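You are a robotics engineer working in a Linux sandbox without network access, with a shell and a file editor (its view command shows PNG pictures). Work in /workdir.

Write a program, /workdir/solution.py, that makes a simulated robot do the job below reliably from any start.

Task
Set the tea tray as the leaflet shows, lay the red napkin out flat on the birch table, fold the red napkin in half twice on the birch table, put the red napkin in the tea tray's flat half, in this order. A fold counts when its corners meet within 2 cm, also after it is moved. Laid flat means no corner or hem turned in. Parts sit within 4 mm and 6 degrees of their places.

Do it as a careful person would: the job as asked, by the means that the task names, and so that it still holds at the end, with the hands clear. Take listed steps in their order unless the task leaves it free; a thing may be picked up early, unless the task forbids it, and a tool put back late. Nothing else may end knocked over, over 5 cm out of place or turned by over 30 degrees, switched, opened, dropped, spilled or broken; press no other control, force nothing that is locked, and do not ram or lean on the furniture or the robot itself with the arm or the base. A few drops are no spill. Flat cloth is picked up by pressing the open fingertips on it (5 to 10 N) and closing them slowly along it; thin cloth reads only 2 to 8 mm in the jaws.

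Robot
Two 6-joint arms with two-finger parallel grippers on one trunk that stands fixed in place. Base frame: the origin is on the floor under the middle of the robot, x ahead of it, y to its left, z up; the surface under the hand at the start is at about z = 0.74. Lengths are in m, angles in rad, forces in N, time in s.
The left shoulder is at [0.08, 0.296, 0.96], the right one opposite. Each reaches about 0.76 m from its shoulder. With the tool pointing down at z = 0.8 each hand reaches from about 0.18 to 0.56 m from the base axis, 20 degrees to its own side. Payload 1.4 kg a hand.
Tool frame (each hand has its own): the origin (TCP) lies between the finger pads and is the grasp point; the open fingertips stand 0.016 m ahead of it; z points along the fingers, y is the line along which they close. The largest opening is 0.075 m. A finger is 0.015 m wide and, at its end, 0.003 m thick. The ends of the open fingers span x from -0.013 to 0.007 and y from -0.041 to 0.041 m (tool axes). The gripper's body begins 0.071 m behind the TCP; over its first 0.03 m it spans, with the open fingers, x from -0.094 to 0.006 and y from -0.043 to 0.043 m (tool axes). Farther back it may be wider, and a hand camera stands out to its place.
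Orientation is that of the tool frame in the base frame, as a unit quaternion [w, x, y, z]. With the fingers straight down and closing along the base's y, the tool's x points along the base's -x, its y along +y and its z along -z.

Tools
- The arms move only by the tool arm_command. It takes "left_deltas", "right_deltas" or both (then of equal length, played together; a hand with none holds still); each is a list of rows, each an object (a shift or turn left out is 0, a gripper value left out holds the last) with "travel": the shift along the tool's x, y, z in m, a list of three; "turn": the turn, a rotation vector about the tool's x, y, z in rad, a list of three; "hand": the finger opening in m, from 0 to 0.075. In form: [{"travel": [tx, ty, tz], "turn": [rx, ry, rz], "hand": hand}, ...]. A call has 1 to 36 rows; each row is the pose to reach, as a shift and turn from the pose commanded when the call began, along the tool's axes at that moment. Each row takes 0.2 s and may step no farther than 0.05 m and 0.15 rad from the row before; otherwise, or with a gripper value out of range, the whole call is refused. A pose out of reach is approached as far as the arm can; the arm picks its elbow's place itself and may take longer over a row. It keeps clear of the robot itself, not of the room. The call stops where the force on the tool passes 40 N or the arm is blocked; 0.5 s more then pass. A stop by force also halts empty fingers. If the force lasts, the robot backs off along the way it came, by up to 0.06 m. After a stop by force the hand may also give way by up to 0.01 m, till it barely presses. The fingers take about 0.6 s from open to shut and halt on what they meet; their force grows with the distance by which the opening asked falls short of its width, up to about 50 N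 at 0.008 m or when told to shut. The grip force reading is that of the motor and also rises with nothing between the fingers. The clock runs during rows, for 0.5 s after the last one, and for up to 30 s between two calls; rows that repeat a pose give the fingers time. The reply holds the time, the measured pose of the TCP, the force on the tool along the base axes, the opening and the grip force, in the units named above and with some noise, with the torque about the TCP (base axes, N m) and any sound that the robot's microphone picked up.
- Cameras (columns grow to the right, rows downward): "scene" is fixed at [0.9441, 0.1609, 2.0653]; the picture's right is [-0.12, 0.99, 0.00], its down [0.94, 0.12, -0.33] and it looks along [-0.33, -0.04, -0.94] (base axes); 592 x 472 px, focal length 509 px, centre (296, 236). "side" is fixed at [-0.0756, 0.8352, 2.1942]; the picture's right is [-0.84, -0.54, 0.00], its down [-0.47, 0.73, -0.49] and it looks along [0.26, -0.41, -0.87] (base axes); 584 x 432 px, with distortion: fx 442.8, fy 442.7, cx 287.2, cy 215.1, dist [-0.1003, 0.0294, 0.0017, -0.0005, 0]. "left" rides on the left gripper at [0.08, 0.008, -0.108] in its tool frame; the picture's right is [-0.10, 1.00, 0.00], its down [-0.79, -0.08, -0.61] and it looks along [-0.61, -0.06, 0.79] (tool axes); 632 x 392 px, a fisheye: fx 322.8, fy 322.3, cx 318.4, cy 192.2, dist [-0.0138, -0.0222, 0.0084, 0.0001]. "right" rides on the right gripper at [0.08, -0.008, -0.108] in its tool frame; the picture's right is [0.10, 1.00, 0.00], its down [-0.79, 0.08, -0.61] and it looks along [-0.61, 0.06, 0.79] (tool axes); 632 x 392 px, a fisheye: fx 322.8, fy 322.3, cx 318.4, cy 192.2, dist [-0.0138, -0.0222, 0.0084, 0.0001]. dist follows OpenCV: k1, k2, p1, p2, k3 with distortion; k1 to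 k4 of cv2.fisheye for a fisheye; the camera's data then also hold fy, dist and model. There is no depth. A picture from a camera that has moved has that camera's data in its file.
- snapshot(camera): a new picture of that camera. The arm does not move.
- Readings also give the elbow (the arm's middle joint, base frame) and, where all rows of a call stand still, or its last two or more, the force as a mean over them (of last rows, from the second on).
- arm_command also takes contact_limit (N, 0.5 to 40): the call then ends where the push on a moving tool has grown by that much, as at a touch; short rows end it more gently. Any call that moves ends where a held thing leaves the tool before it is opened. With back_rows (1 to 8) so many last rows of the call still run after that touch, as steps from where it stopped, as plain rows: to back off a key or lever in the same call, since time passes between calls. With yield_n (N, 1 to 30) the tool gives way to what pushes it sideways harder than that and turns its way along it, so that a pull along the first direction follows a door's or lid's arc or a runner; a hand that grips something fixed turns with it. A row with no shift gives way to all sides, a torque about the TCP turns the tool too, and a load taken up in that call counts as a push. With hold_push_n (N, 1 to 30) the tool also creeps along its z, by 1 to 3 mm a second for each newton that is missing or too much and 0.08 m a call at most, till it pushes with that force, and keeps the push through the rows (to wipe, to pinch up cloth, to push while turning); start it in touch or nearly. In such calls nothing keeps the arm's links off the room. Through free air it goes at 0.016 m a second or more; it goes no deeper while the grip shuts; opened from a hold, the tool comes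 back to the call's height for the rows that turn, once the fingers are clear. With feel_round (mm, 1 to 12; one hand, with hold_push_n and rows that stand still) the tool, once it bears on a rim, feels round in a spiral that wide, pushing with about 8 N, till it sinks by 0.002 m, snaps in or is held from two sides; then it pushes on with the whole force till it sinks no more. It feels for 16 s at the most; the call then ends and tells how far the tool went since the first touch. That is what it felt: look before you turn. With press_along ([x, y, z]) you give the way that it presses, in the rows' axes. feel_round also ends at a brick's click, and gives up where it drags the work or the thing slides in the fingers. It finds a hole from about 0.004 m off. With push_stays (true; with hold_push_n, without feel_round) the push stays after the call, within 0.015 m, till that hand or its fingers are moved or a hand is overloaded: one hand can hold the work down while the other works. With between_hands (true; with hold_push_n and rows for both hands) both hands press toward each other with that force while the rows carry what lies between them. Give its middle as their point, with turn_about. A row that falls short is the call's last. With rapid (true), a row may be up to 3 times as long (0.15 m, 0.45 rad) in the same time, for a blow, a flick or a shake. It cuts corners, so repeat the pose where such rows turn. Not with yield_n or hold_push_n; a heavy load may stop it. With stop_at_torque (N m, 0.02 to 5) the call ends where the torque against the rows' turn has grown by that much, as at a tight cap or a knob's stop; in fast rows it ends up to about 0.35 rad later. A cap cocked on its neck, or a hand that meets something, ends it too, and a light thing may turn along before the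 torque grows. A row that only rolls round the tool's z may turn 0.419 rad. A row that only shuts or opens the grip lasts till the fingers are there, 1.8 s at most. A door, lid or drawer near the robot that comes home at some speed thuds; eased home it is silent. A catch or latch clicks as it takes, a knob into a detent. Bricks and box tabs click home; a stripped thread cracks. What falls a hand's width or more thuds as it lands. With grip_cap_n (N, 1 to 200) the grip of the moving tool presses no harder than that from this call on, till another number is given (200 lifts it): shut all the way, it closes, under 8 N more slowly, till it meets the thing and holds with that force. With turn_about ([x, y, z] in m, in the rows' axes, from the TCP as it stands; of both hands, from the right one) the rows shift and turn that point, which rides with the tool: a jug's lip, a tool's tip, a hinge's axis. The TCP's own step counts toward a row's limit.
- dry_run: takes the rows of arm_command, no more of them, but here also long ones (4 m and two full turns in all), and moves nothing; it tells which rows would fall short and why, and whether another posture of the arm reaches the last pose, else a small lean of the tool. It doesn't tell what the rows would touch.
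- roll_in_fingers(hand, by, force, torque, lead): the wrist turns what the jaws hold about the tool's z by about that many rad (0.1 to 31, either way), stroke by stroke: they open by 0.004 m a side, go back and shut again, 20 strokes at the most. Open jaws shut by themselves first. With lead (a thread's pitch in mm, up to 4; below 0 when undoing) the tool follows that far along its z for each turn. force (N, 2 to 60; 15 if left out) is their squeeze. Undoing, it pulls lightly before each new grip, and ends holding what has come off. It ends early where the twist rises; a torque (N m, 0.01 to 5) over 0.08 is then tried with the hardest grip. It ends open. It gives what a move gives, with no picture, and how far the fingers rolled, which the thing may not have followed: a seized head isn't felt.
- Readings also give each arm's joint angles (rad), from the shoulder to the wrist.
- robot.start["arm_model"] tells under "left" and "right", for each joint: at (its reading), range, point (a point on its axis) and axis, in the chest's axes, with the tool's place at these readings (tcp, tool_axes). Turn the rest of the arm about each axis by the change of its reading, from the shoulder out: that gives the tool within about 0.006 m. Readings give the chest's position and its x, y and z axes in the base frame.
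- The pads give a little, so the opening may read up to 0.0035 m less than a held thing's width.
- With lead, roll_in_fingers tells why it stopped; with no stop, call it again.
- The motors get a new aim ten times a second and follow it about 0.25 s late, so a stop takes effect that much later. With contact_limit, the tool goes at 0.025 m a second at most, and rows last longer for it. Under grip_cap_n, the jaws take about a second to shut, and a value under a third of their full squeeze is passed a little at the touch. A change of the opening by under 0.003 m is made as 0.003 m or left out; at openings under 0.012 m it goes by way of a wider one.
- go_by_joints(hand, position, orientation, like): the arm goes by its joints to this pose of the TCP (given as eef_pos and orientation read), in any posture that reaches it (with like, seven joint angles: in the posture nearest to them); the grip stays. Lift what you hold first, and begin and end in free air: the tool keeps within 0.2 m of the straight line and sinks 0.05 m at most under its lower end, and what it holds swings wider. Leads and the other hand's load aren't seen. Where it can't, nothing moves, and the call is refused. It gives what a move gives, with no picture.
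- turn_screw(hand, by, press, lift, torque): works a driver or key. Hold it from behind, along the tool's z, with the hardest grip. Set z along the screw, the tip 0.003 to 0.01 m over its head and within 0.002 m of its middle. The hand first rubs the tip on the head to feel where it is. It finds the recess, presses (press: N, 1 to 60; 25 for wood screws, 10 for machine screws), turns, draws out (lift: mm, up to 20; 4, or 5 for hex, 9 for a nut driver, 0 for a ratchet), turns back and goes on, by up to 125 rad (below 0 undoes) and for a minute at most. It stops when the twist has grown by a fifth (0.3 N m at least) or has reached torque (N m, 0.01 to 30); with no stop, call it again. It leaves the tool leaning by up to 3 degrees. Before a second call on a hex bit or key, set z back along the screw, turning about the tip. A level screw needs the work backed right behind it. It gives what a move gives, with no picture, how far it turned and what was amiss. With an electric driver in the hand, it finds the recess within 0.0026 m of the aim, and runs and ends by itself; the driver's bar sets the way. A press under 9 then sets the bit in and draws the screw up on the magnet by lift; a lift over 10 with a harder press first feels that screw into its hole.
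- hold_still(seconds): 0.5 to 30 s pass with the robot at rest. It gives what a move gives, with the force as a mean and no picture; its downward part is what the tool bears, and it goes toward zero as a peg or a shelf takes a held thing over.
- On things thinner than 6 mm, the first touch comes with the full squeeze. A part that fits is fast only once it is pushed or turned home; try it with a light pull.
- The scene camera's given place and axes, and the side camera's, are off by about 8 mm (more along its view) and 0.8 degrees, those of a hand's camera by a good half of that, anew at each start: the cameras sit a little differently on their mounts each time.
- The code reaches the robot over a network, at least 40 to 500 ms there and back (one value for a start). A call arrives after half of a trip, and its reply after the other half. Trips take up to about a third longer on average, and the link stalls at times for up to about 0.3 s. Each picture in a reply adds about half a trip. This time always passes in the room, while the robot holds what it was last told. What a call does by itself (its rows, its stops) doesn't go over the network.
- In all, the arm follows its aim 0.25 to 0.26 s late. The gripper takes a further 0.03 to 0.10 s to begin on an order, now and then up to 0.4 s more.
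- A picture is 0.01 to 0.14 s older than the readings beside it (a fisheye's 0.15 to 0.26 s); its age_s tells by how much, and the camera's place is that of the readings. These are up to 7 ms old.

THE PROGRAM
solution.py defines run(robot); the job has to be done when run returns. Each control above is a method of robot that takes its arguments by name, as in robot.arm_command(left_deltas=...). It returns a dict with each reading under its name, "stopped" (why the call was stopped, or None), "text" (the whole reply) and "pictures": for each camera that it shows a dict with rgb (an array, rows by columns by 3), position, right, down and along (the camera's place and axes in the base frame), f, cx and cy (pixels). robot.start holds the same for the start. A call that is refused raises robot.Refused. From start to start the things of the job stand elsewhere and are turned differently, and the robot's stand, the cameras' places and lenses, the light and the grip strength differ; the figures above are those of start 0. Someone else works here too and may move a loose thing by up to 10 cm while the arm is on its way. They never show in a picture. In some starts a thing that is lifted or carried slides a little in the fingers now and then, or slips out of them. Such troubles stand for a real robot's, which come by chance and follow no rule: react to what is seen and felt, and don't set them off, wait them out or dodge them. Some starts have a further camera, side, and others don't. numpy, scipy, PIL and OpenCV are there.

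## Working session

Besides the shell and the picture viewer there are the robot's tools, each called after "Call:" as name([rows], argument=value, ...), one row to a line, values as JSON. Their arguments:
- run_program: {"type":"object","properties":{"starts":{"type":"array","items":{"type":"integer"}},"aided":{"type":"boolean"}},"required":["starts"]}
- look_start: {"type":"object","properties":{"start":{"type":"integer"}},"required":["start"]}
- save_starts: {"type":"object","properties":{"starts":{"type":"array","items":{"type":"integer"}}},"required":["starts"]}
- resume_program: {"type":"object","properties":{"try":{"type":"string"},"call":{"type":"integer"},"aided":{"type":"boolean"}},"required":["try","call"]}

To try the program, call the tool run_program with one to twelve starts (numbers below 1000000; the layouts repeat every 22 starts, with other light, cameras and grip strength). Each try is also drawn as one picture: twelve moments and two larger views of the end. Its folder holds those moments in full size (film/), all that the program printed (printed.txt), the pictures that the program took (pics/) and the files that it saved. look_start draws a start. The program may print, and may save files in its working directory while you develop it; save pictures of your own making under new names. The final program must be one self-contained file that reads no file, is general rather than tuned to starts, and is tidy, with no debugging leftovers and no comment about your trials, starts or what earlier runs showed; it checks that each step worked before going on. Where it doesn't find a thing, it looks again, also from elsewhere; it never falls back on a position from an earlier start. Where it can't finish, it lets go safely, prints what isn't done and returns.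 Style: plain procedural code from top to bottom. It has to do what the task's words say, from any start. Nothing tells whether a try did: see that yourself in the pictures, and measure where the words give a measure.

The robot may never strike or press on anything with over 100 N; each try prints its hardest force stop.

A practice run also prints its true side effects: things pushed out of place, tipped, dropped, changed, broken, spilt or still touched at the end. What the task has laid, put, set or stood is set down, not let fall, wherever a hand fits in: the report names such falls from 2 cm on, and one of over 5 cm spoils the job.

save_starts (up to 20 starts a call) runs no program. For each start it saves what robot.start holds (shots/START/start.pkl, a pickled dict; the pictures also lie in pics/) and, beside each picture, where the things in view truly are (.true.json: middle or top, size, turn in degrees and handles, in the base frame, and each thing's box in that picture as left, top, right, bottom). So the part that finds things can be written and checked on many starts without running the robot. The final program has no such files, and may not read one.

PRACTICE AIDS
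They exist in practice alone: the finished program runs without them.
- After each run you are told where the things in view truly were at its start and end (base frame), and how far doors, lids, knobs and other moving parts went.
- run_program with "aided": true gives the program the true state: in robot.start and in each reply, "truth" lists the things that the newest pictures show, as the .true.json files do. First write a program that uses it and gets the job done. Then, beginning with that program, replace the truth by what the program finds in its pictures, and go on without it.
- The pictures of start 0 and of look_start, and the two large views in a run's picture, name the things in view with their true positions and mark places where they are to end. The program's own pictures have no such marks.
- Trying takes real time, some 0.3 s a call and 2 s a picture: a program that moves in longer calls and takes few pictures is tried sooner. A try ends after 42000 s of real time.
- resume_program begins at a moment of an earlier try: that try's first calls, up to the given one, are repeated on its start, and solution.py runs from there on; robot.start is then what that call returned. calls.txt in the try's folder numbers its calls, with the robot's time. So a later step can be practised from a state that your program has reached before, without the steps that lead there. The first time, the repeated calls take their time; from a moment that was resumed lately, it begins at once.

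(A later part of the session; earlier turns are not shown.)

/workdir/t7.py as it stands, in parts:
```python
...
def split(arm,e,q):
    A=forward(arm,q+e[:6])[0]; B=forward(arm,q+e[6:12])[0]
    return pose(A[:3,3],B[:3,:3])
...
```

View /workdir/v/a.png

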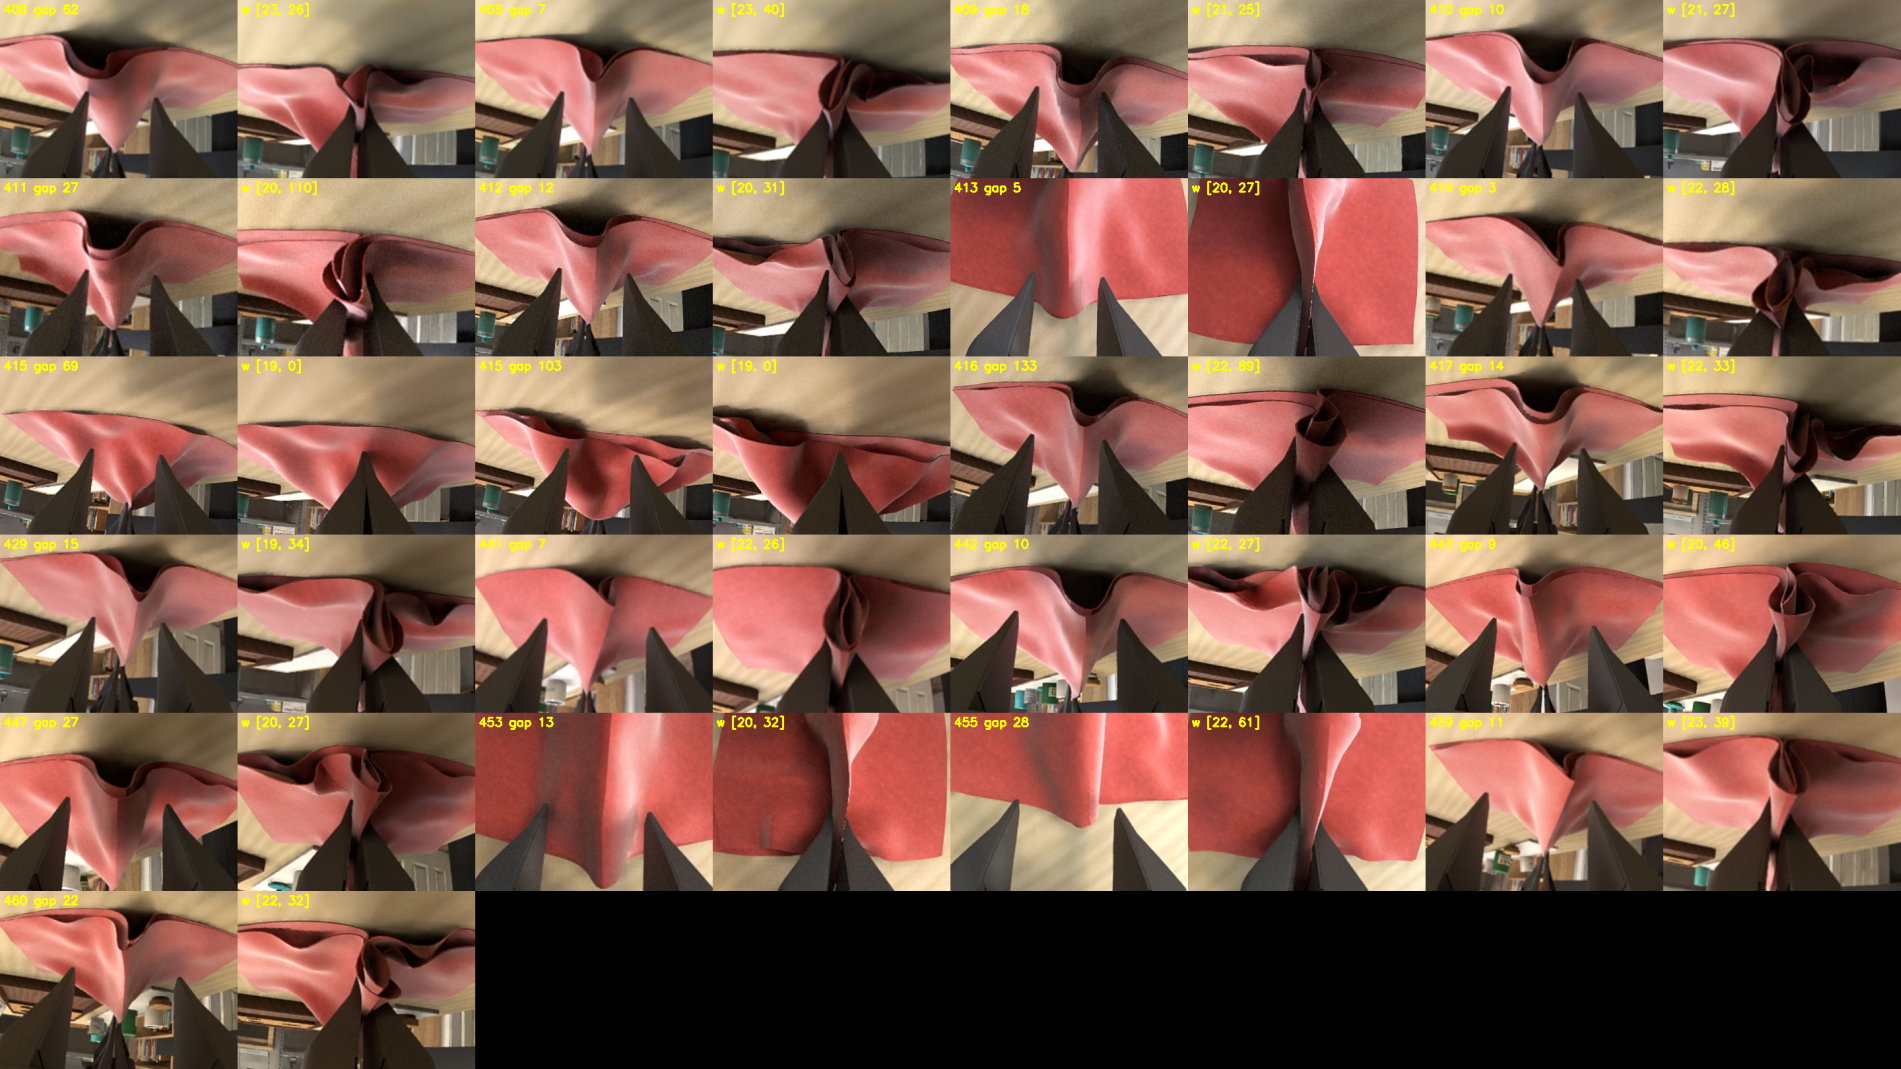

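```bash
cd /workdir && cat > t150.py <<'E'
# fold-2 plan, took widths and gaps from dbg.txt
import glob,re,sys
for d in sum([sorted(glob.glob(f'runs/{r}_*')) for r in sys.argv[1].split(',')],[]):
    plan=None;took=[];f1=None;s='';reg=''
    for l in open(d+'/dbg.txt'):
        if l.startswith('  fold'): plan=l[7:].strip().replace("'",'').replace(', ',',');took=[];reg=''
        if l.startswith('  regrip'): reg+='R'
        if l.startswith('SHOT') and l.split()[2]=='took': took.append(l[l.rfind('w [')+2:].strip())
        g=lambda:max(map(int,re.findall(r':(\d+)',l)))
        if l.startswith('FOLD1'): f1=sorted(map(int,re.findall(r':(\d+)',l)))[1]
        if l.startswith('FOLD2') and took: s+=f'\n{d[5:8]} {d[14:]} L{int(d[14:])%22:<2} F1 {f1:<3} {plan} {reg} {" ".join(took)} -> {g()}'
        if l.startswith('TRAY'): s+=f' / {g()}'
    if s: print(s.strip())
E
python3 t150.py 115,116,123,141,142,144
```

```text
115 310 L2  F1 12  -0.21 {l: [(-59,48),(-90,49)],r: [(-59,30),(-90,16)]}  [20, 26] -> 10
115 311 L3  F1 26  0.3 {l: [(-68,35),(-90,36)],r: [(-248,44),(90,28)]}  [19, 29] -> 30
115 312 L4  F1 9   -1.0 {l: [(-34,44),(-75,45)],r: [(-34,25),(-75,19)]}  [22, 32] -> 44
115 314 L6  F1 8   0.11 {l: [(-58,44),(-90,45)],r: [(-238,30),(90,16)]}  [22, 32] -> 7
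115 314 L6  F1 6   0.19 {l: [(-58,40),(-90,41)],r: [(-238,35),(90,20)]}  [22, 27] -> 11 / 11
115 316 L8  F1 7   0.0 {l: [(-59,44),(-90,45)],r: [(-239,35),(90,20)]}  [21, 34] -> 20
115 318 L10 F1 12  0.2 {l: [(-58,40),(-90,41)],r: [(-238,40),(90,24)]}  [28, 30] -> 7
115 321 L13 F1 11  0.48 {l: [(-74,40),(-90,41)],r: [(-254,40),(90,24)]}  [22, 89] [22, 81] [22, 27] -> 32
115 322 L14 F1 8   0.48 {l: [(-73,40),(-90,41)],r: [(-253,40),(90,24)]}  [21, 36] -> 10
115 323 L15 F1 7   0.3 {l: [(-58,44),(-90,45)],r: [(-58,35),(-90,20)]}  [20, 27] -> 5
115 323 L15 F1 4   0.3 {l: [(-59,44),(-90,45)],r: [(-59,35),(-90,20)]}  [20, 27] -> 61
115 329 L21 F1 7   0.05 {l: [(-59,44),(-90,45)],r: [(-239,30),(90,16)]}  [20, 27] -> 21
115 329 L21 F1 4   0.07 {l: [(-59,44),(-90,45)],r: [(-239,30),(90,16)]}  [20, 31] -> 62
116 330 L0  F1 16  0.38 {l: [(-60,40),(-90,41)],r: [(-240,40),(90,24)]}  [23, 27] -> 13 / 14
116 331 L1  F1 9   0.35 {l: [(-59,40),(-90,41)],r: [(-239,40),(90,24)]}  [23, 26] -> 5 / 7
116 333 L3  F1 17  0.38 {l: [(-61,40),(-90,41)],r: [(-241,40),(90,24)]}  [21, 33] -> 10 / 12
116 334 L4  F1 14  0.16 {l: [(-59,40),(-90,41)],r: [(-239,40),(90,24)]}  [21, 29] -> 14 / 13
116 335 L5  F1 7   0.34 {l: [(-59,40),(-90,41)],r: [(-239,40),(90,24)]}  [20, 28] -> 8 / 8
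116 336 L6  F1 26  0.38 {l: [(-57,40),(-90,41)],r: [(-237,40),(90,24)]}  [22, 29] -> 34 / 22
116 337 L7  F1 25  -1.31 {l: [(-56,48),(-90,49)],r: [(-236,30),(90,16)]}  [21, 32] -> 11 / 11 / 11 / 11 / 11
116 339 L9  F1 21  -0.05 {l: [(-59,40),(-90,41)],r: [(-239,35),(90,20)]}  [22, 31] -> 16 / 12
116 340 L10 F1 6   0.13 {l: [(-61,35),(-90,36)],r: [(-241,40),(90,24)]}  [20, 23] [20, 27] -> 6 / 8
116 343 L13 F1 9   0.48 {l: [(-73,40),(-90,41)],r: [(-253,40),(90,24)]}  [20, 26] -> 4 / 14
123 341 L11 F1 13  0.47 {l: [(-58,40),(-90,41)],r: [(-238,40),(90,24)]}  [23, 29] -> 13 / 12
123 345 L15 F1 11  0.1 {l: [(-59,40),(-90,41)],r: [(-239,40),(90,24)]}  [21, 30] -> 17 / 13
123 347 L17 F1 5   0.24 {l: [(-60,44),(-90,45)],r: [(-60,35),(-90,20)]}  [22, 30] -> 8 / 7
123 348 L18 F1 27  0.1 {l: [(-59,35),(-90,36)],r: [(-239,40),(90,24)]}  [30, 30] -> 11 / 7
123 350 L20 F1 9   0.48 {l: [(-72,40),(-90,41)],r: [(-252,40),(90,24)]}  [23, 42] -> 12 / 10
123 351 L21 F1 11  0.48 {l: [(-73,40),(-90,41)],r: [(-253,40),(90,24)]}  [22, 35] -> 11 / 7
123 354 L2  F1 9   0.38 {l: [(-69,40),(-90,41)],r: [(-249,40),(90,24)]}  [22, 34] -> 14 / 11
141 396 L0  F1 13  0.29 {l: [(-60,44),(-90,45)],r: [(-60,35),(-90,20)]}  [19, 89] [19, 65] [19, 61] -> 15 / 16
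141 398 L2  F1 14  0.38 {l: [(-73,40),(-90,41)],r: [(-253,40),(90,24)]}  [20, 32] -> 24 / 21
141 399 L3  F1 18  0.38 {l: [(-61,40),(-90,41)],r: [(-241,40),(90,24)]}  [20, 30] -> 19 / 18
141 400 L4  F1 10  0.48 {l: [(-59,40),(-90,41)],r: [(-239,40),(90,24)]}  [23, 27] -> 7 / 13
141 401 L5  F1 5   0.48 {l: [(-59,40),(-90,41)],r: [(-239,40),(90,24)]}  [23, 25] -> 8 / 14
141 402 L6  F1 8   0.2 {l: [(-58,44),(-90,45)],r: [(-238,35),(90,20)]}  [22, 34] -> 8 / 11
141 404 L8  F1 7   0.46 {l: [(-72,40),(-90,41)],r: [(-252,40),(90,24)]}  [22, 30] -> 9 / 12
141 405 L9  F1 12  0.06 {l: [(-59,40),(-90,41)],r: [(-239,35),(90,20)]}  [21, 29] -> 12 / 14
141 406 L10 F1 8   0.12 {l: [(-58,35),(-90,36)],r: [(-238,40),(90,24)]}  [23, 30] -> 11 / 8
142 408 L12 F1 10  0.46 {l: [(-60,40),(-90,41)],r: [(-240,40),(90,24)]}  [23, 26] -> 62
142 408 L12 F1 4   0.37 {l: [(-58,44),(-90,45)],r: [(-238,35),(90,20)]}  [23, 40] -> 7 / 6
142 409 L13 F1 16  0.35 {l: [(-59,44),(-90,45)],r: [(-239,35),(90,20)]}  [21, 25] -> 18 / 21
142 410 L14 F1 8   0.46 {l: [(-59,40),(-90,41)],r: [(-239,40),(90,24)]}  [21, 27] -> 10 / 8
142 411 L15 F1 21  0.1 {l: [(-61,40),(-90,41)],r: [(-241,40),(90,24)]}  [20, 110] [20, 46] -> 27 / 16
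142 412 L16 F1 7   0.37 {l: [(-58,44),(-90,45)],r: [(-238,35),(90,20)]}  [20, 31] -> 12 / 8
142 413 L17 F1 10  0.24 {l: [(-57,44),(-90,45)],r: [(-57,35),(-90,20)]}  [20, 27] -> 5 / 8
142 414 L18 F1 3   0.1 {l: [(-61,40),(-90,41)],r: [(-241,40),(90,24)]}  [22, 28] -> 3 / 8
142 415 L19 F1 23  0.46 {l: [(-57,40),(-90,41)],r: [(-237,40),(90,24)]}  [19, 0] [19, 0] [19, 0] -> 69
142 415 L19 F1 8   0.48 {l: [(-58,40),(-90,41)],r: [(-238,40),(90,24)]}  [19, 0] [19, 0] [19, 0] -> 103
142 416 L20 F1 10  0.38 {l: [(-60,44),(-90,45)],r: [(-240,35),(90,20)]}  [22, 89] [22, 92] [22, 83] -> 133
142 417 L21 F1 20  0.48 {l: [(-73,40),(-90,41)],r: [(-253,40),(90,24)]}  [22, 33] -> 14 / 7
142 429 L11 F1 10  0.47 {l: [(-60,40),(-90,41)],r: [(-240,40),(90,24)]}  [19, 34] -> 15 / 15
144 441 L1  F1 5   -0.08 {l: [(-60,48),(-90,49)],r: [(-240,25),(90,12)]}  [22, 26] -> 7 / 14
144 442 L2  F1 13  -0.08 {l: [(-59,40),(-90,41)],r: [(-239,35),(90,20)]}  [22, 27] -> 10 / 13
144 443 L3  F1 8   -0.64 {l: [(-46,40),(-90,41)],r: [(-226,25),(90,19)]}  [20, 46] -> 9 / 26
144 447 L7  F1 14  -1.04 {l: [(-58,48),(-75,49)],r: [(-238,25),(-255,12)]}  [20, 27] -> 27 / 23
144 453 L13 F1 14  -0.03 {l: [(-46,48),(-90,49)],r: [(-46,30),(-90,16)]}  [20, 32] -> 13 / 13
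144 455 L15 F1 10  -0.64 {l: [(-46,48),(-90,49)],r: [(-46,20),(-90,15)]}  [22, 61] [22, 65] -> 28 / 28
144 459 L19 F1 8   0.4 {l: [(-61,44),(-90,45)],r: [(-241,35),(90,20)]}  [23, 39] -> 11 / 14
144 460 L20 F1 5   0.48 {l: [(-74,40),(-90,41)],r: [(-254,40),(90,24)]}  [22, 32] -> 22 / 17
```

```bash
cd /workdir && for n in 440 444 448 460; do echo == $n; grep -A400 'BAD forced' runs/144_start$n/dbg.txt | grep -E '^(SHOT .* (flat|laid|hang|fold1)|FLAT|  open|  lying|  shake|  pinch|  taut|BAD|  !!)' | cut -c1-135 | head -26; done
```

```text
== 440
BAD forced
  open -0.51 {'l': [(-60, 48), (-106, 46)], 'r': [(-60, 10), (-91, 18)]}
  !! 229 401.2 ['the right forearm leant on something, up to 7 N']
  !! 230 402.3 ['the right forearm leant on something, up to 7 N']
  !! 231 403.4 ['the right forearm leant on something, up to 6 N']
  !! 232 405.8 ['the right forearm leant on something, up to 6 N']
  !! 233 407.4 ['the left forearm leant on something, up to 16 N']
  !! 234 409.0 ['the left forearm leant on something, up to 16 N']
  !! 237 413.5 ['the right forearm leant on something, up to 6 N']
  !! 243 425.8 ['the right forearm leant on something, up to 9 N']
  pinch {'l': (0.0, array([-3.4, -1.5,  1. ])), 'r': (0.002, array([ 0.3, -1.3,  1.9]))}
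  !! 244 426.9 ['the right forearm leant on something, up to 9 N']
  !! 245 430.3 ['the right forearm leant on something, up to 8 N']
  !! 246 431.7 ['the right forearm leant on something, up to 11 N']
  !! 247 432.9 ['the right forearm leant on something, up to 11 N']
  !! 248 434.8 ['the right forearm leant on something, up to 7 N']
  !! 249 435.8 ['the left forearm leant on something, up to 4 N']
  !! 250 436.9 ['the right forearm leant on something, up to 4 N']
  !! 251 441.5 ['the right forearm leant on something, up to 4 N']
  open -0.41 {'l': [(-63, 40), (-91, 48)], 'r': [(-78, 10), (-108, 30)]}
  !! 255 458.6 ['right hand out of reach, approached as far as the arm can: row 17 (row 17: the arm would meet the other arm; short by 
  !! 256 459.8 ['left hand out of reach, approached as far as the arm can: row 3 (row 3: the arm is stretched; short by 0.006 m and 0.0
  !! 257 460.8 ["right hand out of reach, approached as far as the arm can: row 2 (row 2: the arm can't take that pose from this postur
  !! 258 461.6 ['left hand out of reach, approached as far as the arm can: row 1 (row 1: the arm would meet the other arm; short by 0.0
  !! 259 463.1 ['right hand out of reach, approached as far as the arm can: row 4 (row 4: the arm would meet the other arm; short by 0.
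  !! 260 464.5 ['the left forearm leant on something, up to 6 N']
== 444
BAD forced
  open -0.19 {'r': [(-14, 0), (-90, 0)], 'l': [(-29, 40), (-105, 30)]}
  pinch {'r': (0.0019, array([3.1, 4.8, 0.8])), 'l': (0.0019, array([ 3.2, -5.9,  2.6]))}
  taut 1 [218. 198. 234.]
SHOT 235 hang t 375 open 0.12 top 325 sides [167, 214, 171, 288] diag [271, 273] z [324, 270, 82, 46] w [19, 21]
  lying True 63
SHOT 240 laid t 381 open 0.46 top 69 sides [144, 143, 196, 262] diag [131, 337] z [69, 15, 1, 1] w [19, 21]
SHOT 249 flat t 393 open 0.56 top 32 sides [264, 180, 196, 159] diag [124, 376] z [1, -7, 1, 1] w [750, 750]
FLAT [] 0.543 [280. 271. 177. 228.] [10.  9. 13.  3.] 16 far flat False
SHOT 264 flat t 419 open 0.55 top 26 sides [264, 183, 200, 160] diag [127, 381] z [1, 1, 1, 1] w [750, 750]
FLAT ['draw'] 0.535 [272. 274. 180. 215.] [ 7.  3. 13.  4.] 12 far flat False
  pinch {'l': (0.0, array([ 1.2, -8.1,  2.6])), 'r': (0.0029, array([-3.4,  0.8,  0.8]))}
SHOT 295 flat t 470 open 0.51 top 26 sides [243, 167, 199, 156] diag [121, 363] z [12, 2, 1, 1] w [745, 750]
FLAT ['miss'] 0.501 [239. 253. 192. 206.] [ 5.  4. 19.  4.] 29 far flat False
SHOT 311 flat t 500 open 0.66 top 26 sides [210, 151, 218, 285] diag [230, 345] z [-28, -57, 1, 1] w [750, 750]
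FLAT ['comb'] 0.631 [255. 211. 282. 255.] [ 7. 15. 12.  2.] 12 far flat False
SHOT 326 flat t 526 open 0.73 top 25 sides [208, 195, 219, 312] diag [244, 389] z [1, 7, 1, 1] w [750, 750]
FLAT ['draw'] 0.717 [305. 203. 309. 256.] [ 6. 20.  7.  7.] 17 far flat False
  pinch {'r': (0.0021, array([ 3.3, -1.4,  4.4])), 'l': (0.0021, array([ 4.6, -1.4,  2.3]))}
  taut 1 [237. 217. 240.]
SHOT 352 hang t 567 open 0.12 top 305 sides [187, 245, 190, 163] diag [282, 261] z [262, 78, 74, 250] w [21, 21]
  lying True 71
SHOT 357 laid t 574 open 0.55 top 61 sides [150, 292, 217, 155] diag [330, 223] z [30, 1, 2, 1] w [21, 19]
== 448
BAD forced
  open -0.14 {'r': [(-43, 0), (-91, 0)], 'l': [(-43, 40), (-91, 40)]}
  !! 224 397.7 ['stopped in row 1 (right hand): the held thing left the tool; the commanded pose is now the measured one']
  !! 227 401.8 ['stopped in row 1 (right hand): the held thing left the tool; the commanded pose is now the measured one']
  pinch {'r': (0.0019, array([5.8, 4.7, 1.7])), 'l': (0.0019, array([-5.2, -6.2,  2.2]))}
  taut 1 [235. 216. 235.]
SHOT 235 hang t 414 open 0.17 top 320 sides [192, 202, 251, 267] diag [289, 350] z [309, 276, 75, 55] w [19, 19]
  lying True 55
SHOT 240 laid t 422 open 0.6 top 63 sides [190, 158, 318, 197] diag [259, 342] z [28, 20, 1, 1] w [19, 19]
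SHOT 248 flat t 434 open 0.66 top 37 sides [229, 115, 318, 153] diag [298, 304] z [1, 3, 1, 1] w [746, 746]
FLAT [] 0.65 [187. 313. 226. 307.] [23.  5.  5. 13.] 17 far flat True
SHOT 263 flat t 461 open 0.66 top 37 sides [229, 114, 318, 153] diag [297, 305] z [1, 3, 1, 1] w [746, 746]
FLAT ['draw'] 0.648 [184. 314. 226. 308.] [22.  4.  5. 12.] 16 far flat True
SHOT 280 flat t 496 open 0.65 top 30 sides [270, 131, 318, 159] diag [338, 313] z [4, 19, 1, 1] w [746, 746]
FLAT ['push'] 0.592 [144. 313. 220. 320.] [2. 3. 4. 2.] 2 far flat False
SHOT 296 flat t 524 open 0.69 top 38 sides [272, 122, 318, 159] diag [339, 310] z [2, 3, 1, 1] w [746, 746]
FLAT ['dip'] 0.672 [311. 176. 314. 245.] [11. 14.  6.  5.] 11 far flat True
== 460
BAD forced
  open 0.03 {'l': [(62, 20), (60, 20)], 'r': [(62, 40), (-270, 30)]}
  !! 251 440.2 ['stopped in row 1 (right hand): the held thing left the tool; the commanded pose is now the measured one']
  pinch {'l': (0.0018, array([ 3.8, -1.6,  3.4])), 'r': (0.0018, array([1. , 2.5, 2.1]))}
  taut 1 [240. 221. 229.]
SHOT 261 hang t 454 open 0.12 top 311 sides [180, 268, 239, 250] diag [344, 315] z [306, 306, 42, 60] w [18, 18]
  lying True 76
SHOT 266 laid t 461 open 0.52 top 69 sides [188, 158, 214, 211] diag [257, 281] z [43, 69, 1, 6] w [18, 18]
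SHOT 274 flat t 472 open 0.52 top 29 sides [250, 143, 213, 256] diag [319, 263] z [-55, -98, 1, 3] w [749, 749]
FLAT [] 0.469 [223. 219. 188. 208.] [ 3.  1.  7. 16.] 33 far flat False
SHOT 290 flat t 498 open 0.7 top 29 sides [235, 217, 207, 303] diag [327, 348] z [2, 1, 1, 2] w [749, 749]
FLAT ['draw'] 0.686 [232. 322. 196. 280.] [ 4.  9. 14.  4.] 33 far flat False
  !! 308 529.3 ['stopped in row 1 (left hand): the held thing left the tool; the commanded pose is now the measured one']
  pinch {'l': (0.0032, array([ 3.1, -0.6,  1.1])), 'r': (0.0022, array([-4.3,  4. ,  6.6]))}
  taut 1 [246. 228. 227.]
SHOT 317 hang t 541 open 0.11 top 313 sides [218, 200, 246, 206] diag [333, 278] z [267, 257, 62, 64] w [29, 22]
  lying True 106
SHOT 322 laid t 549 open 0.65 top 52 sides [239, 179, 297, 233] diag [345, 325] z [4, -7, 1, 1] w [29, 22]
SHOT 330 flat t 560 open 0.64 top 31 sides [234, 178, 297, 243] diag [339, 332] z [-103, -79, 1, 1] w [745, 749]
FLAT ['lay'] 0.604 [274. 208. 258. 230.] [ 4.  2.  4. 19.] 23 far flat False
SHOT 346 flat t 586 open 0.84 top 30 sides [236, 240, 293, 316] diag [366, 396] z [1, 1, 1, 1] w [745, 749]
FLAT ['draw'] 0.844 [272. 320. 260. 300.] [ 4.  4.  9. 25.] 20 far flat False
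  pinch {'l': (0.0022, array([3.9, 0.5, 0.8])), 'r': (0.0018, array([ 2.6, -1. ,  0.3]))}
  !! 368 622.0 ['left hand out of reach, approached as far as the arm can: row 2 (row 2: the arm would meet the other arm; short by 0.0
  taut 3 [277. 253. 240.]
SHOT 375 hang t 630 open 0.71 top 42 sides [265, 218, 298, 229] diag [345, 373] z [12, 1, 1, 1] w [22, 18]
```

```bash
cd /workdir && for n in 440 444 448 460; do echo == $n; grep -A900 'BAD forced' runs/144_start$n/dbg.txt | grep -E '^(SHOT [0-9]+ flat|FLAT|BAD|FOLD)' | awk '/^SHOT/{printf "%s(%s,top %s):",$2,$7,$9} /^FLAT/{printf "%s  ",$2} /^(BAD|FOLD)/{printf "%s ",$1}' | tr -d "[]'"; echo; done; cat t142.py
```

```text
== 440
BAD 324(0.28,top 41):  340(0.29,top 42):spread  358(0.31,top 33):comb  401(0.26,top 49):lay  417(0.37,top 37):draw  433(0.38,top 36):draw  449(0.41,top 34):spread  467(0.48,top 30):comb  483(0.5,top 31):draw  522(0.56,top 41):lay  538(0.7,top 29):draw  554(0.7,top 29):draw  594(0.53,top 54):lay  610(0.71,top 27):draw  650(0.57,top 22):lay  666(0.76,top 21):draw  682(0.75,top 22):draw  714(0.75,top 22):miss  732(0.76,top 20):comb  772(0.63,top 19):lay  787(0.79,top 22):draw  827(0.54,top 19):lay  843(0.78,top 20):draw  859(0.78,top 19):draw  
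== 444
BAD 249(0.56,top 32):  264(0.55,top 26):draw  295(0.51,top 26):miss  311(0.66,top 26):comb  326(0.73,top 25):draw  
== 448
BAD 248(0.66,top 37):  263(0.66,top 37):draw  280(0.65,top 30):push  296(0.69,top 38):dip  
== 460
BAD 274(0.52,top 29):  290(0.7,top 29):draw  330(0.64,top 31):lay  346(0.84,top 30):draw  388(0.73,top 29):lay  404(0.83,top 30):draw  452(0.52,top 45):lay  469(0.6,top 39):comb  485(0.61,top 39):draw  525(0.24,top 43):lay  541(0.24,top 35):draw  557(0.25,top 37):spread  560(0.25,top 37):comb  606(0.26,top 59):lay  622(0.26,top 56):draw  638(0.36,top 56):spread  655(0.35,top 40):comb  699(0.43,top 52):lay  715(0.58,top 36):draw  755(0.8,top 22):lay  771(0.98,top 8):dip  FOLD1 BAD 883(0.6,top 32):  899(0.7,top 28):draw  938(0.51,top 26):lay  954(0.79,top 25):draw  970(0.78,top 25):draw  1011(0.5,top 36):lay  1027(0.8,top 25):draw  1043(0.75,top 25):draw  1059(0.74,top 28):draw  1103(0.76,top 22):lay  1119(0.97,top 19):draw  1160(0.89,top 20):turn  1177(0.92,top 20):comb  1194(0.85,top 7):push  1210(1.0,top 10):dip  FOLD1 FOLD2 
# t142.py RUN:call,... cols scale: top views (u,v frame) with true corners
from dv import *
import sys,dv
ims=[];L=[]
for a in sys.argv[1].split(','):
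    run,c=a.split(':'); c=int(c); cs=calls(run); log=dv._L[run][0]; w=state(run,min(cs,key=lambda x:abs(x-c))); v=view_at(w,log,c); T=v['truth']; tb=w['places']['table']
    m=table_spot(w,.17,-.28); res=.001; xs=m[0]+np.arange(.24,-.24,-res)[:480]; ys=m[1]+np.arange(.25,-.25,-res)[:500]
    im=np.clip(top_view(v,v['rgb'],xs,ys,.004),0,255); im=np.uint8(255*(im/255)**1.2).copy()
    if T:
        p=apply(on_table(tb)@inverse(on_table(np.r_[T['birch table']['top'][:2],0])),T['red napkin']['own_corners'])
        for i,q in enumerate(p): cv2.circle(im,(int((ys[0]-q[1])/res),int((xs[0]-q[0])/res)),3,[(0,0,255),(255,255,0),(0,255,255),(0,255,0)][i],-1)
    ims.append(im); L.append(a)
sheet(ims,'a',int(sys.argv[2]),float(sys.argv[3]),L)
```

```bash
cd /workdir && python3 t142.py 144_start440:554,144_start440:594,144_start440:610,144_start440:666,144_start440:787,144_start440:859,144_start460:274,144_start460:290,144_start460:346,144_start460:404,144_start460:452,144_start460:485,144_start461:68,144_start461:107,144_start461:123,144_start461:162,144_start444:249,144_start444:326,144_start448:248,144_start448:280,144_start448:296,144_start460:899,144_start460:970,144_start460:1059 6 0.62; tail -12 runs/144_start444/dbg.txt | cut -c1-200;  grep -A40 'SHOT 296' runs/144_start448/dbg.txt | cut -c1-200
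```

```text
  File "solution.py", line 2825, in fold_twice
    red, outline = fold_again(w, *fold_once(w))
                                  ~~~~~~~~~^^^
  File "solution.py", line 2797, in fold_once
    red, outline = lay_flat(w)
                   ~~~~~~~~^^^
  File "solution.py", line 2391, in lay_flat
    red, outline = see_napkin(w)
                   ~~~~~~~~~~^^^
  File "solution.py", line 1720, in see_napkin
    raise RuntimeError("the napkin is nowhere to be seen on the table")
RuntimeError: the napkin is nowhere to be seen on the table
SHOT 296 flat t 524 open 0.69 top 38 sides [272, 122, 318, 159] diag [339, 310] z [2, 3, 1, 1] w [746, 746]
CHECKPOINT flat3 call 296 t 524.2
FLAT ['dip'] 0.672 [311. 176. 314. 245.] [11. 14.  6.  5.] 11 far flat True
  slide 0.55 {'l': [(-45, 20), (-45, 20)], 'r': [(75, 0), (75, 0)]} {'l': [[0.15, -0.18], [0.03, -0.2]], 'r': [[0.2, -0.41], [0.03, -0.45]]}
  look 300 [ 0.75  9.    0.92 35.  ] [-0.1  0.9 -2.3 -1.8 -0.9  2.3 -0.  -0.1  0.5  0.   0. ]
  cloth shift left [-0.  4.] 0.99
  look 301 [ 0.    0.    0.93 28.  ] [ 1.3  0.5 -0.9 -3.1  4.9  1.2  0.   0.   0.   0.   0. ]
  cloth shift right [-0. -2.] 0.99
  look 315 [ 0.8 53.   0.8 84. ] [-0.9  1.1  0.   1.1 -0.1 -2.3 -0.  -0.1 -0.2  0.   0. ]
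  look 319 [  0.85  47.     0.81 117.  ] [-1.   0.   0.7  2.   1.2  2.2 -0.6  0.3  0.2  0.   0. ]
  look 323 [  0.93 229.     0.62  69.  ] [-0.4 -0.3 -0.2  0.4 -0.5 -0.2 -0.6  0.5  0.4  0.   0. ]
  look 327 [ 1.   19.    0.84 31.  ] [-0.7  2.8 -1.1  3.3  2.3  4.4 -0.3  0.2 -1.3  0.   0. ]
  look 330 [  0.94 178.     0.94  45.  ] [-1.3  0.2 -1.1  6.7 -2.8  2.7  0.7  0.3 -1.2  0.   0. ]
  look 334 [  0.95 148.     0.5   24.  ] [-0.9  1.3  0.1  1.1  1.1 -1.4 -0.1  0.3  0.1  0.   0. ]
  look 338 [  0.98 235.     0.96 108.  ] [-0.4  1.2  0.2  4.2 -0.6  3.2 -0.4 -0.4  0.2  0.   0. ]
  look 342 [ 1.   21.    0.87 48.  ] [ 0.2 -0.9 -2.1  2.3  2.7 -1.3  0.2 -0.6  1.2  0.   0. ]
  look 346 [  1.  217.    0.7  62. ] [-0.6  1.2 -1.3 -1.5  0.1 -3.8  0.2  0.2 -1.3  0.   0. ]
  look 350 [  0.92 173.     0.9  104.  ] [ 0.6 -1.   0.5 -2.8 -1.6 -3.3  0.7 -0.6 -1.6  0.   0. ]
  look 354 [ 1.   14.    0.86 31.  ] [ 0.2  0.6 -0.1 -0.7 -0.9 -3.2 -0.  -0.1  0.2  0.   0. ]
  look 358 [ 1.  21.   0.8 37. ] [ 1.4  1.5 -2.9  1.6 -4.3  6.3 -0.1  0.1 -0.4  0.   0. ]
  look 362 [  0.6    3.     0.97 115.  ] [ 2.3 -0.5  0.9 -1.9 -1.3  1.8 -0.1  0.   0.3  0.   0. ]
Traceback (most recent call last):
  File "solution.py", line 2954, in run
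    try: _run(robot)
         ~~~~^^^^^^^
  File "solution.py", line 2903, in run
    fold_twice(w)
    ~~~~~~~~~~^^^
  File "solution.py", line 2825, in fold_twice
    red, outline = fold_again(w, *fold_once(w))
                                  ~~~~~~~~~^^^
  File "solution.py", line 2797, in fold_once
    red, outline = lay_flat(w)
                   ~~~~~~~~^^^
  File "solution.py", line 2391, in lay_flat
    red, outline = see_napkin(w)
                   ~~~~~~~~~~^^^
  File "solution.py", line 1720, in see_napkin
    raise RuntimeError("the napkin is nowhere to be seen on the table")
RuntimeError: the napkin is nowhere to be seen on the table
```

View /workdir/v/a.png

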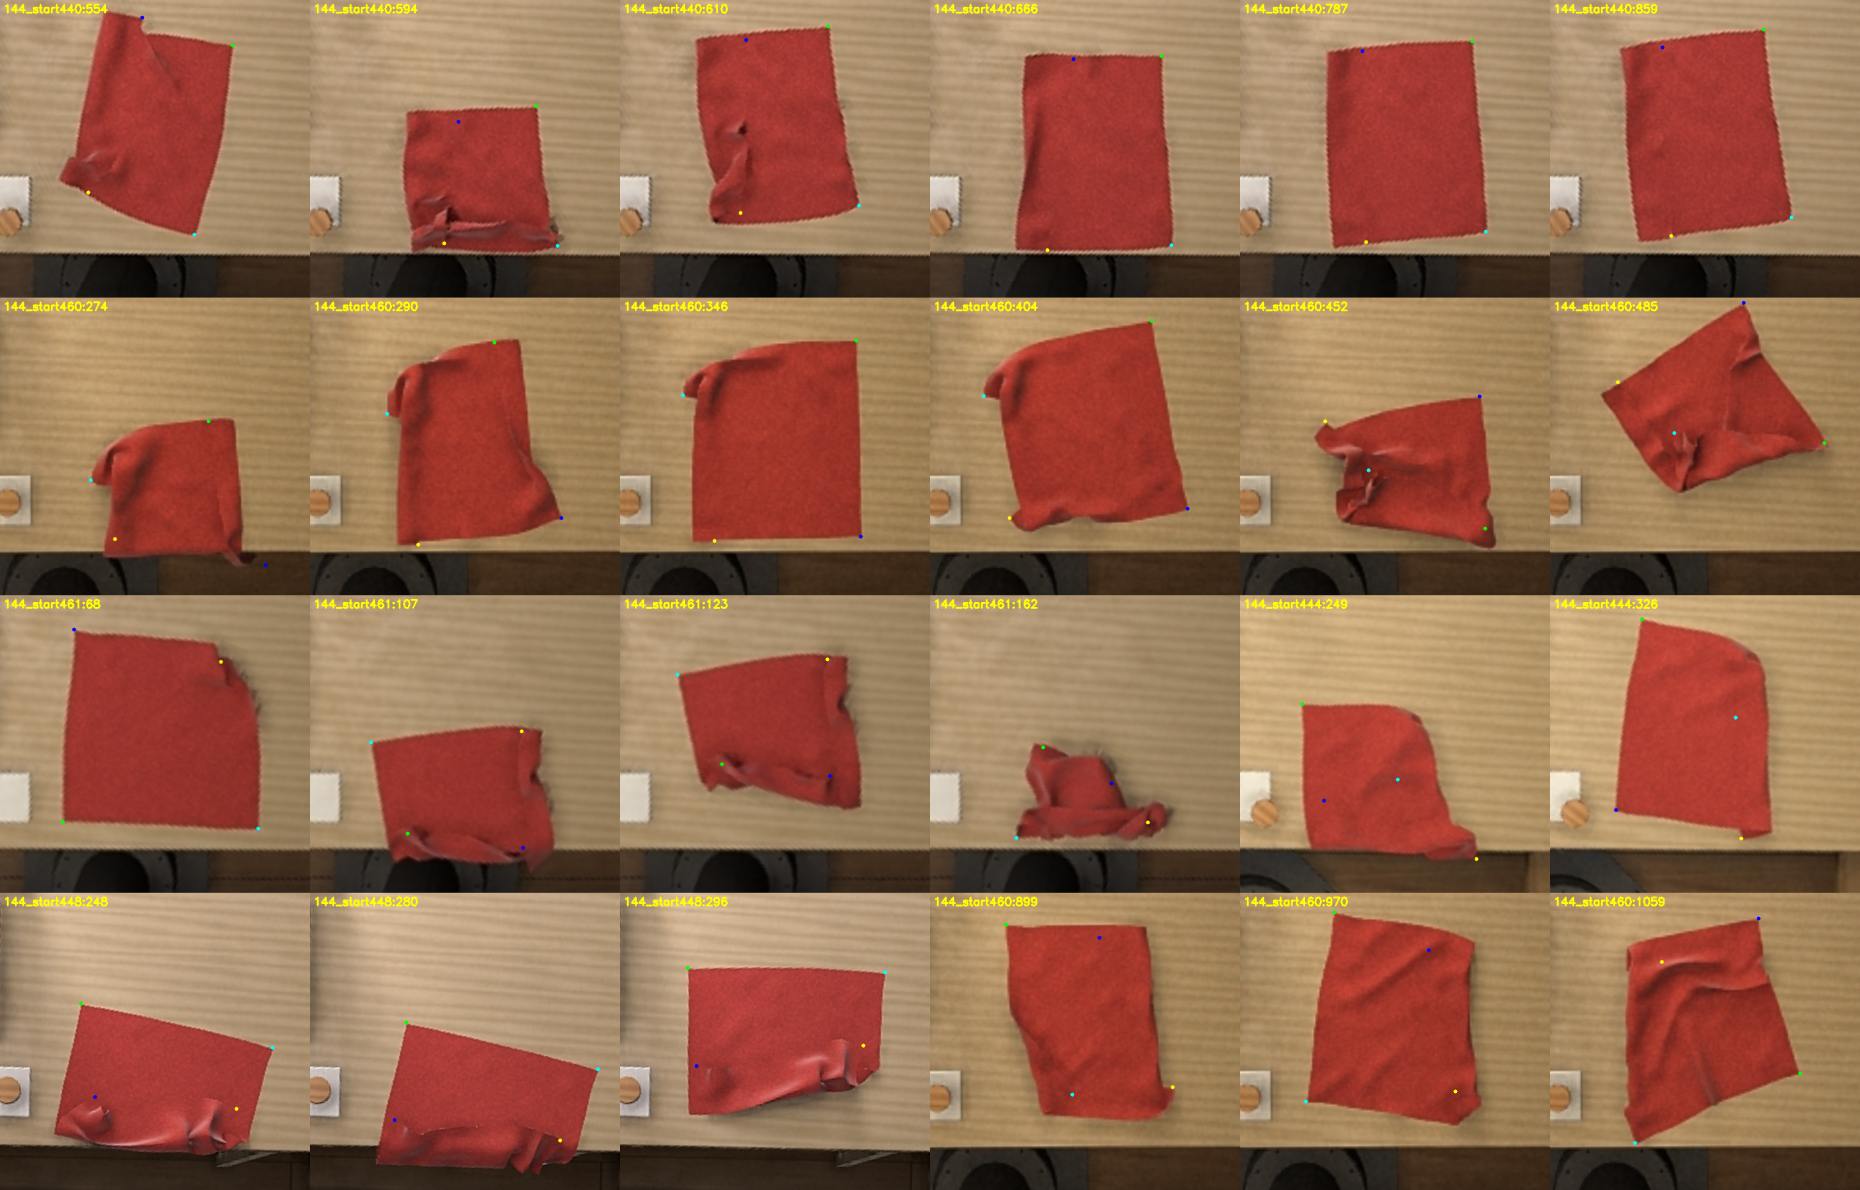

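```bash
cd /workdir && grep -n '^def ' src/f_hands.py && sed -n '/^def plan_slide/,/^def go_high/p;/^def slide/,/^def pull_taut/p' src/f_hands.py && sed -n '1,25p' src/f_hands.py
```

```text
11:def fingertips(spot, azimuth, lean, level=0.0):
26:def arm_balls(w, hand, frames):
39:def apart_marks(w, frames):
46:def pose_marks(w, hand, frames):
58:def tool_choices(w, hand, spot, closing=0.0, level=0.0, roll=(0, 0, 0), which=slice(None)):
64:def stances(w, spots, closings, faults, level=0.0, roll=(0, 0, 0)):
80:def reaching(w, hand, targets, enough=1):
93:def routes_of(w, starts, ends, turn, trail, steps):
105:def route_mark(w, routes):
112:def with_risk(mark):
117:def plan_carry(w, spots, closings, choices, strictness, level=0.008):
160:def plan_slide(w, paths, closings=None):
182:def go_high(w, targets, width, level=TRAVEL_Z):
202:def settle(w, hands=HANDS):
207:def tip_of(frame):
211:def has_cloth(w, hand):
215:def cloth_shift(w, view, red, spot):
227:def poised(w, hand, target):
232:def hover(w, targets, red, width, smooth=False):
255:def has_moved(w, red):
262:def pressing(w, hand, frame, force):
271:def press(w, targets, force):
287:def pinch(w, targets, force, eased=False):
303:def unpinch(w, pressed):
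314:def withdraw(w, hands, width=0.02):
326:def let_down(w, hands):
345:def take_cloth(w, red, routes, force, width=PINCH, smooth=False, eased=False):
358:def slide(w, red, options, closings=None):
378:def span(w, where):
382:def pull_taut(w, routes, lag):
396:def holding(w, hands):
400:def carry(w, routes, speed, lag=0):
def plan_slide(w, paths, closings=None):
    """The best routes for sliding fingertips through lists of spots on the table, and a mark for them.

    `closings` gives the direction in which the fingers are to close at each spot.
    """
    count, frames, marks = max(map(len, paths.values())), {}, {}
    faults = SLIDING / 2 + 0.1 * LEANS ** 2 + bool(closings) * wrapped(TURNS, np.pi) ** 2
    for hand in HANDS:
        frames[hand], marks[hand] = np.tile(aim(w, hand), (count, 1, 1, 1)), np.ones(1)
        if hand in paths:
            poses, worths = zip(*(tool_choices(w, hand, *stop) for stop in zip(paths[hand], closings or [0] * count)))
            worth = np.min(worths, 0)
            worth = np.where(worth > -0.1, 0.1 * worth + np.minimum(worth, 0.5) - faults, -np.inf)
            best = np.argsort(-worth)[:60]
            frames[hand], marks[hand] = np.array(poses)[:, best], worth[best]
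    gaps = np.min([apart_marks(w, {hand: frames[hand][stop] for hand in HANDS}) for stop in range(count)], 0)
    pairs = np.minimum(np.where(gaps > 0, gaps, -np.inf), np.minimum.outer(*marks.values()))
    pairs += 0.01 * np.add.outer(*marks.values()) - 0.05 * np.maximum(2 - gaps, 0)
    picks = dict(zip(HANDS, np.unravel_index(pairs.argmax(), pairs.shape)))
    return pairs.max(), {hand: list(frames[hand][:, picks[hand]]) for hand in paths}


def go_high(w, targets, width, level=TRAVEL_Z):
def slide(w, red, options, closings=None):
    """Press fingertips on the cloth and slide it along the table. Of the `options`, each a list of spots per hand,
    an early one that is well within reach is taken. With `closings` the fingers are open. True if it was done."""
    plans = [plan_slide(w, paths, closings) for paths in options]
    mark, routes = plans[np.argmax([plan[0] - 0.03 * rank for rank, plan in enumerate(plans)])]
    print("  slide", round(mark, 2), describe(routes), {h[0]: np.round(table_coords(w, [apply(p, UP * TIP)[:2] for p in r]), 2).tolist() for h, r in routes.items()})  #DBG
    width = OPEN if closings else STROKE
    targets = mark > -np.inf and hover(w, {hand: route[0] for hand, route in routes.items()}, red, width)
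    if not targets or not move_hands(w, {hand: [shifted(targets[hand], 0.006 * UP)] for hand in routes}, 0.04):
        return False
    for hand, route in routes.items():
        lagging = route[:-1] + [shifted(route[-1], 0.01 * unit(route[-1][:3, 3] - route[-2][:3, 3]))]
        routes[hand] = [shifted(step, (aim(w, hand) - route[0])[:3, 3]) for step in lagging]
    length = sum(max(apart(*route[leg:leg + 2])[0] for route in routes.values()) for leg in range(len(lagging) - 1))
    paths = rows_along(routes, max(0.04, length / 5))
    done = play(w, {hand: routes[hand][:1] * 7 + path[:29] for hand, path in paths.items()}, hold_push_n=3)
    withdraw(w, list(routes), width)
    return done


def span(w, where):
    return np.subtract(*(apply(where(w, hand), UP * TIP) for hand in HANDS))


def pull_taut(w, routes, lag):


# ---------------------------------------------------------------- planning moves with cloth

PINCH = 0.055                              # the opening from which a pleat is taken up
STROKE = 0.004                             # the opening with which cloth is stroked
STIFFNESS = np.array([340, 350, 350, 35, 18, 12])       # of the joints, in N m per rad
GIVE = 0.00015                             # of the links, in m per N


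def fingertips(spot, azimuth, lean, level=0.0):
    """The tool's pose when its fingertips are `level` over a spot of the table."""
    axes = tool(azimuth, lean)
    return pose((spot[0], spot[1], TABLE_Z + level) - axes @ (np.clip(0.04 * lean, -0.006, 0.007), 0, TIP), axes)


TURNS, LEANS = (values.ravel() * DEG for values in np.meshgrid(np.arange(0, 360, 15), np.r_[-40:41:10, 48]))
SLIDING = 2 * np.maximum(np.abs(LEANS) - 12 * DEG, 0) ** 2       # the fault of fingers that slide as they press
BODY_POINTS = np.vstack([HAND_POINTS[HAND_POINTS[:, 2] < -0.02], box_corners((-0.08, -0.005), (-0.035, 0.035), (-0.2,))])
# Balls (x, y, z, radius) that hold a hand and its camera.
HAND_BALLS = np.vstack([(-0.003, 0, 0.002, 0.016), (-0.012, 0, -0.025, 0.025), (-0.028, 0, -0.052, 0.033),
                        np.c_[box_corners((-0.022, -0.066), (-0.018, 0.018), (-0.095,)), [0.032] * 4],
                        (-0.044, 0, -0.13, 0.045), (0.025, 0, -0.12, 0.015), (0.05, 0, -0.12, 0.015), (0.088, 0, -0.118, 0.025)])
```

```bash
cd /workdir && sed -n '45,155p' src/e_cloth.py; cat t143.py
```

```text
def bearing(v):
    return np.arctan2(v[..., 1], v[..., 0])


def toward(angle):
    return np.stack([np.cos(angle), np.sin(angle)], -1)


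def wrapped(angle, period=2 * np.pi):
    return (angle + period / 2) % period - period / 2


def area_of(outline):
    return cross(outline, np.roll(outline, -1, 0)).sum() / 2


def corner_marks(outline):
    """How much each point of an outline looks like a corner of the napkin (0 to 1), and the way inward from it."""
    marks = 1
    for reach, angle, leeway in ((7, 100, 30), (14, 95, 28), (24, 92, 30)):
        ahead, behind = (unit(np.roll(outline, by, 0) - outline) for by in (-reach, reach))
        inside = (bearing(behind) - bearing(ahead)) % (2 * np.pi)
        marks = marks / (1 + ((inside / DEG - angle) / leeway) ** 2)
    return marks, bearing(ahead) + inside / 2


def likely_corners(outline):
    """The indices of an outline's most corner-like points."""
    marks = corner_marks(outline)[0]
    return np.flatnonzero((marks >= np.max([np.roll(marks, by) for by in range(-12, 13)], 0)) & (marks > 0.02))


def likely_hems(outline):
    """Pairs of likely corners with a whole hem between them, anticlockwise, as (mark, first, second); the best first."""
    marks, hems = corner_marks(outline)[0], []
    for first in likely_corners(outline):
        for second in likely_corners(outline):
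            hem = np.roll(outline, -first, 0)[:(second - first) % len(outline) + 1]
            length, span = len(hem) * CELL, np.linalg.norm(hem[-1] - hem[0])
            if 0.55 * SIDE < length < 1.15 * SIDE:
                notches = np.maximum(-wrapped(np.diff(bearing(np.diff(hem[::8], axis=0)))), 0).sum()
                doubt = ((length - 0.97 * SIDE) / 0.08) ** 2 + ((length - span) / 0.1) ** 2 + (notches / 0.7) ** 2
                doubt += 4 * (length < SIDE - 0.025 and area_of(outline) > 0.8 * SIDE ** 2)
                hems.append((np.sqrt(marks[first] * marks[second]) / (1 + doubt), first, second))
    return sorted(hems, reverse=True)


def turned(points, angle):
    return np.asarray(points) @ rot(angle * UP)[:2, :2].T


def sides_of(corners):
    return np.roll(corners, -1, 0) - corners


def beyond(corners, points):
    """How far points lie outside a polygon whose corners run anticlockwise (below 0: inside)."""
    return cross(points[:, None] - corners, unit(sides_of(corners))).max(1)


def four_corners(outline):
    """The corners of the four straight sides that fit an outline best, anticlockwise."""
    corners = cv2.boxPoints(cv2.minAreaRect(np.float32(outline))).astype(float)
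    corners = corners[::int(np.sign(area_of(corners)))]

    def misfit(x):
        return np.r_[beyond(x.reshape(4, 2), outline), 0.1 * (x - corners.ravel())]

    return least_squares(misfit, corners.ravel(), loss="cauchy", f_scale=0.002).x.reshape(4, 2)


def tips_of(outline):
    """The indices of a four-cornered outline's corners, anticlockwise."""
    corners = four_corners(outline)
    ways = unit(sides_of(corners))
    return (outline @ (np.roll(ways, 1, 0) - ways).T).argmax(0)


def side_middles(outline):
    """The middles of a four-cornered outline's sides, anticlockwise."""
    tips = tips_of(outline)
    return outline[(tips + (np.roll(tips, -1) - tips) % len(outline) // 2) % len(outline)]


def hems_of(outline):
    """A napkin's outline as edges to look for in pictures."""
    along = np.c_[unit(np.roll(outline, -2, 0) - np.roll(outline, 2, 0)), 0 * outline[:, 0]]
    return outline_of(np.c_[outline, 0 * outline[:, 0] + TABLE_Z + 0.002], along, np.cross(along, UP), (0, 0.7, 0.3))[::3]


def shows_napkin(red):
    """Whether a map holds a red patch that is large enough to be the napkin."""
    areas = cv2.connectedComponentsWithStats(np.uint8(red > 0))[2][1:, cv2.CC_STAT_AREA]
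    return areas.max(initial=0) * CELL ** 2 > 0.08 * SIDE ** 2


def see_napkin(w):
    """The map of the napkin and its outline, seen with the hands out of the way, or else by their cameras."""
    park(w)
    red = red_map(w, take(w, w["fixed"][0]))
    if not shows_napkin(red):
        for hand, targets in calibration_poses(w).items():
            for target in targets:
                travel(w, hand, target)
                red = np.sign(2 * red_map(w, look(w, hand)) + red)
            park(w, [hand])
    if not shows_napkin(red):
        raise RuntimeError("the napkin is nowhere to be seen on the table")
    return red, napkin_outline(w, red)
# t143.py RUNS: far_dog_ear on every logged FLAT state with area>.9
from dv import *
import sys,dv
from multiprocessing import Pool
def f(d):
    run=d[5:]; out=''
    L=open(d+'/dbg.txt').read().split('\n'); C=[(int(L[i-1].split()[3]),l) for i,l in enumerate(L) if l.startswith('FLAT') and float(l.split()[2])>.9]
    for c,l in C:
        w=state(run,c); v=view_at(w,dv._L[run][0],c); o=napkin_outline(w,red_map(w,v)); k=four_corners(o); k=np.roll(k,-cdist(k,o).min(1).argmax(),0)
        out+=f" {c}:{'o' if table_coords(w,o)[:,0].min()<.004 else ''}{'F' if k[0,0]>k[:,0].mean() else 'n'}{cdist(k[:1],o).min()*1000:.0f}{'*' if far_dog_ear(o) else ''}"
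    dv._L.clear(); return run+out
if __name__=='__main__':
    with Pool(2) as p:
        for o in p.imap(f,sum([sorted(glob.glob(f'runs/{r}*')) for r in sys.argv[1].split(',')],[])): print(o)
```

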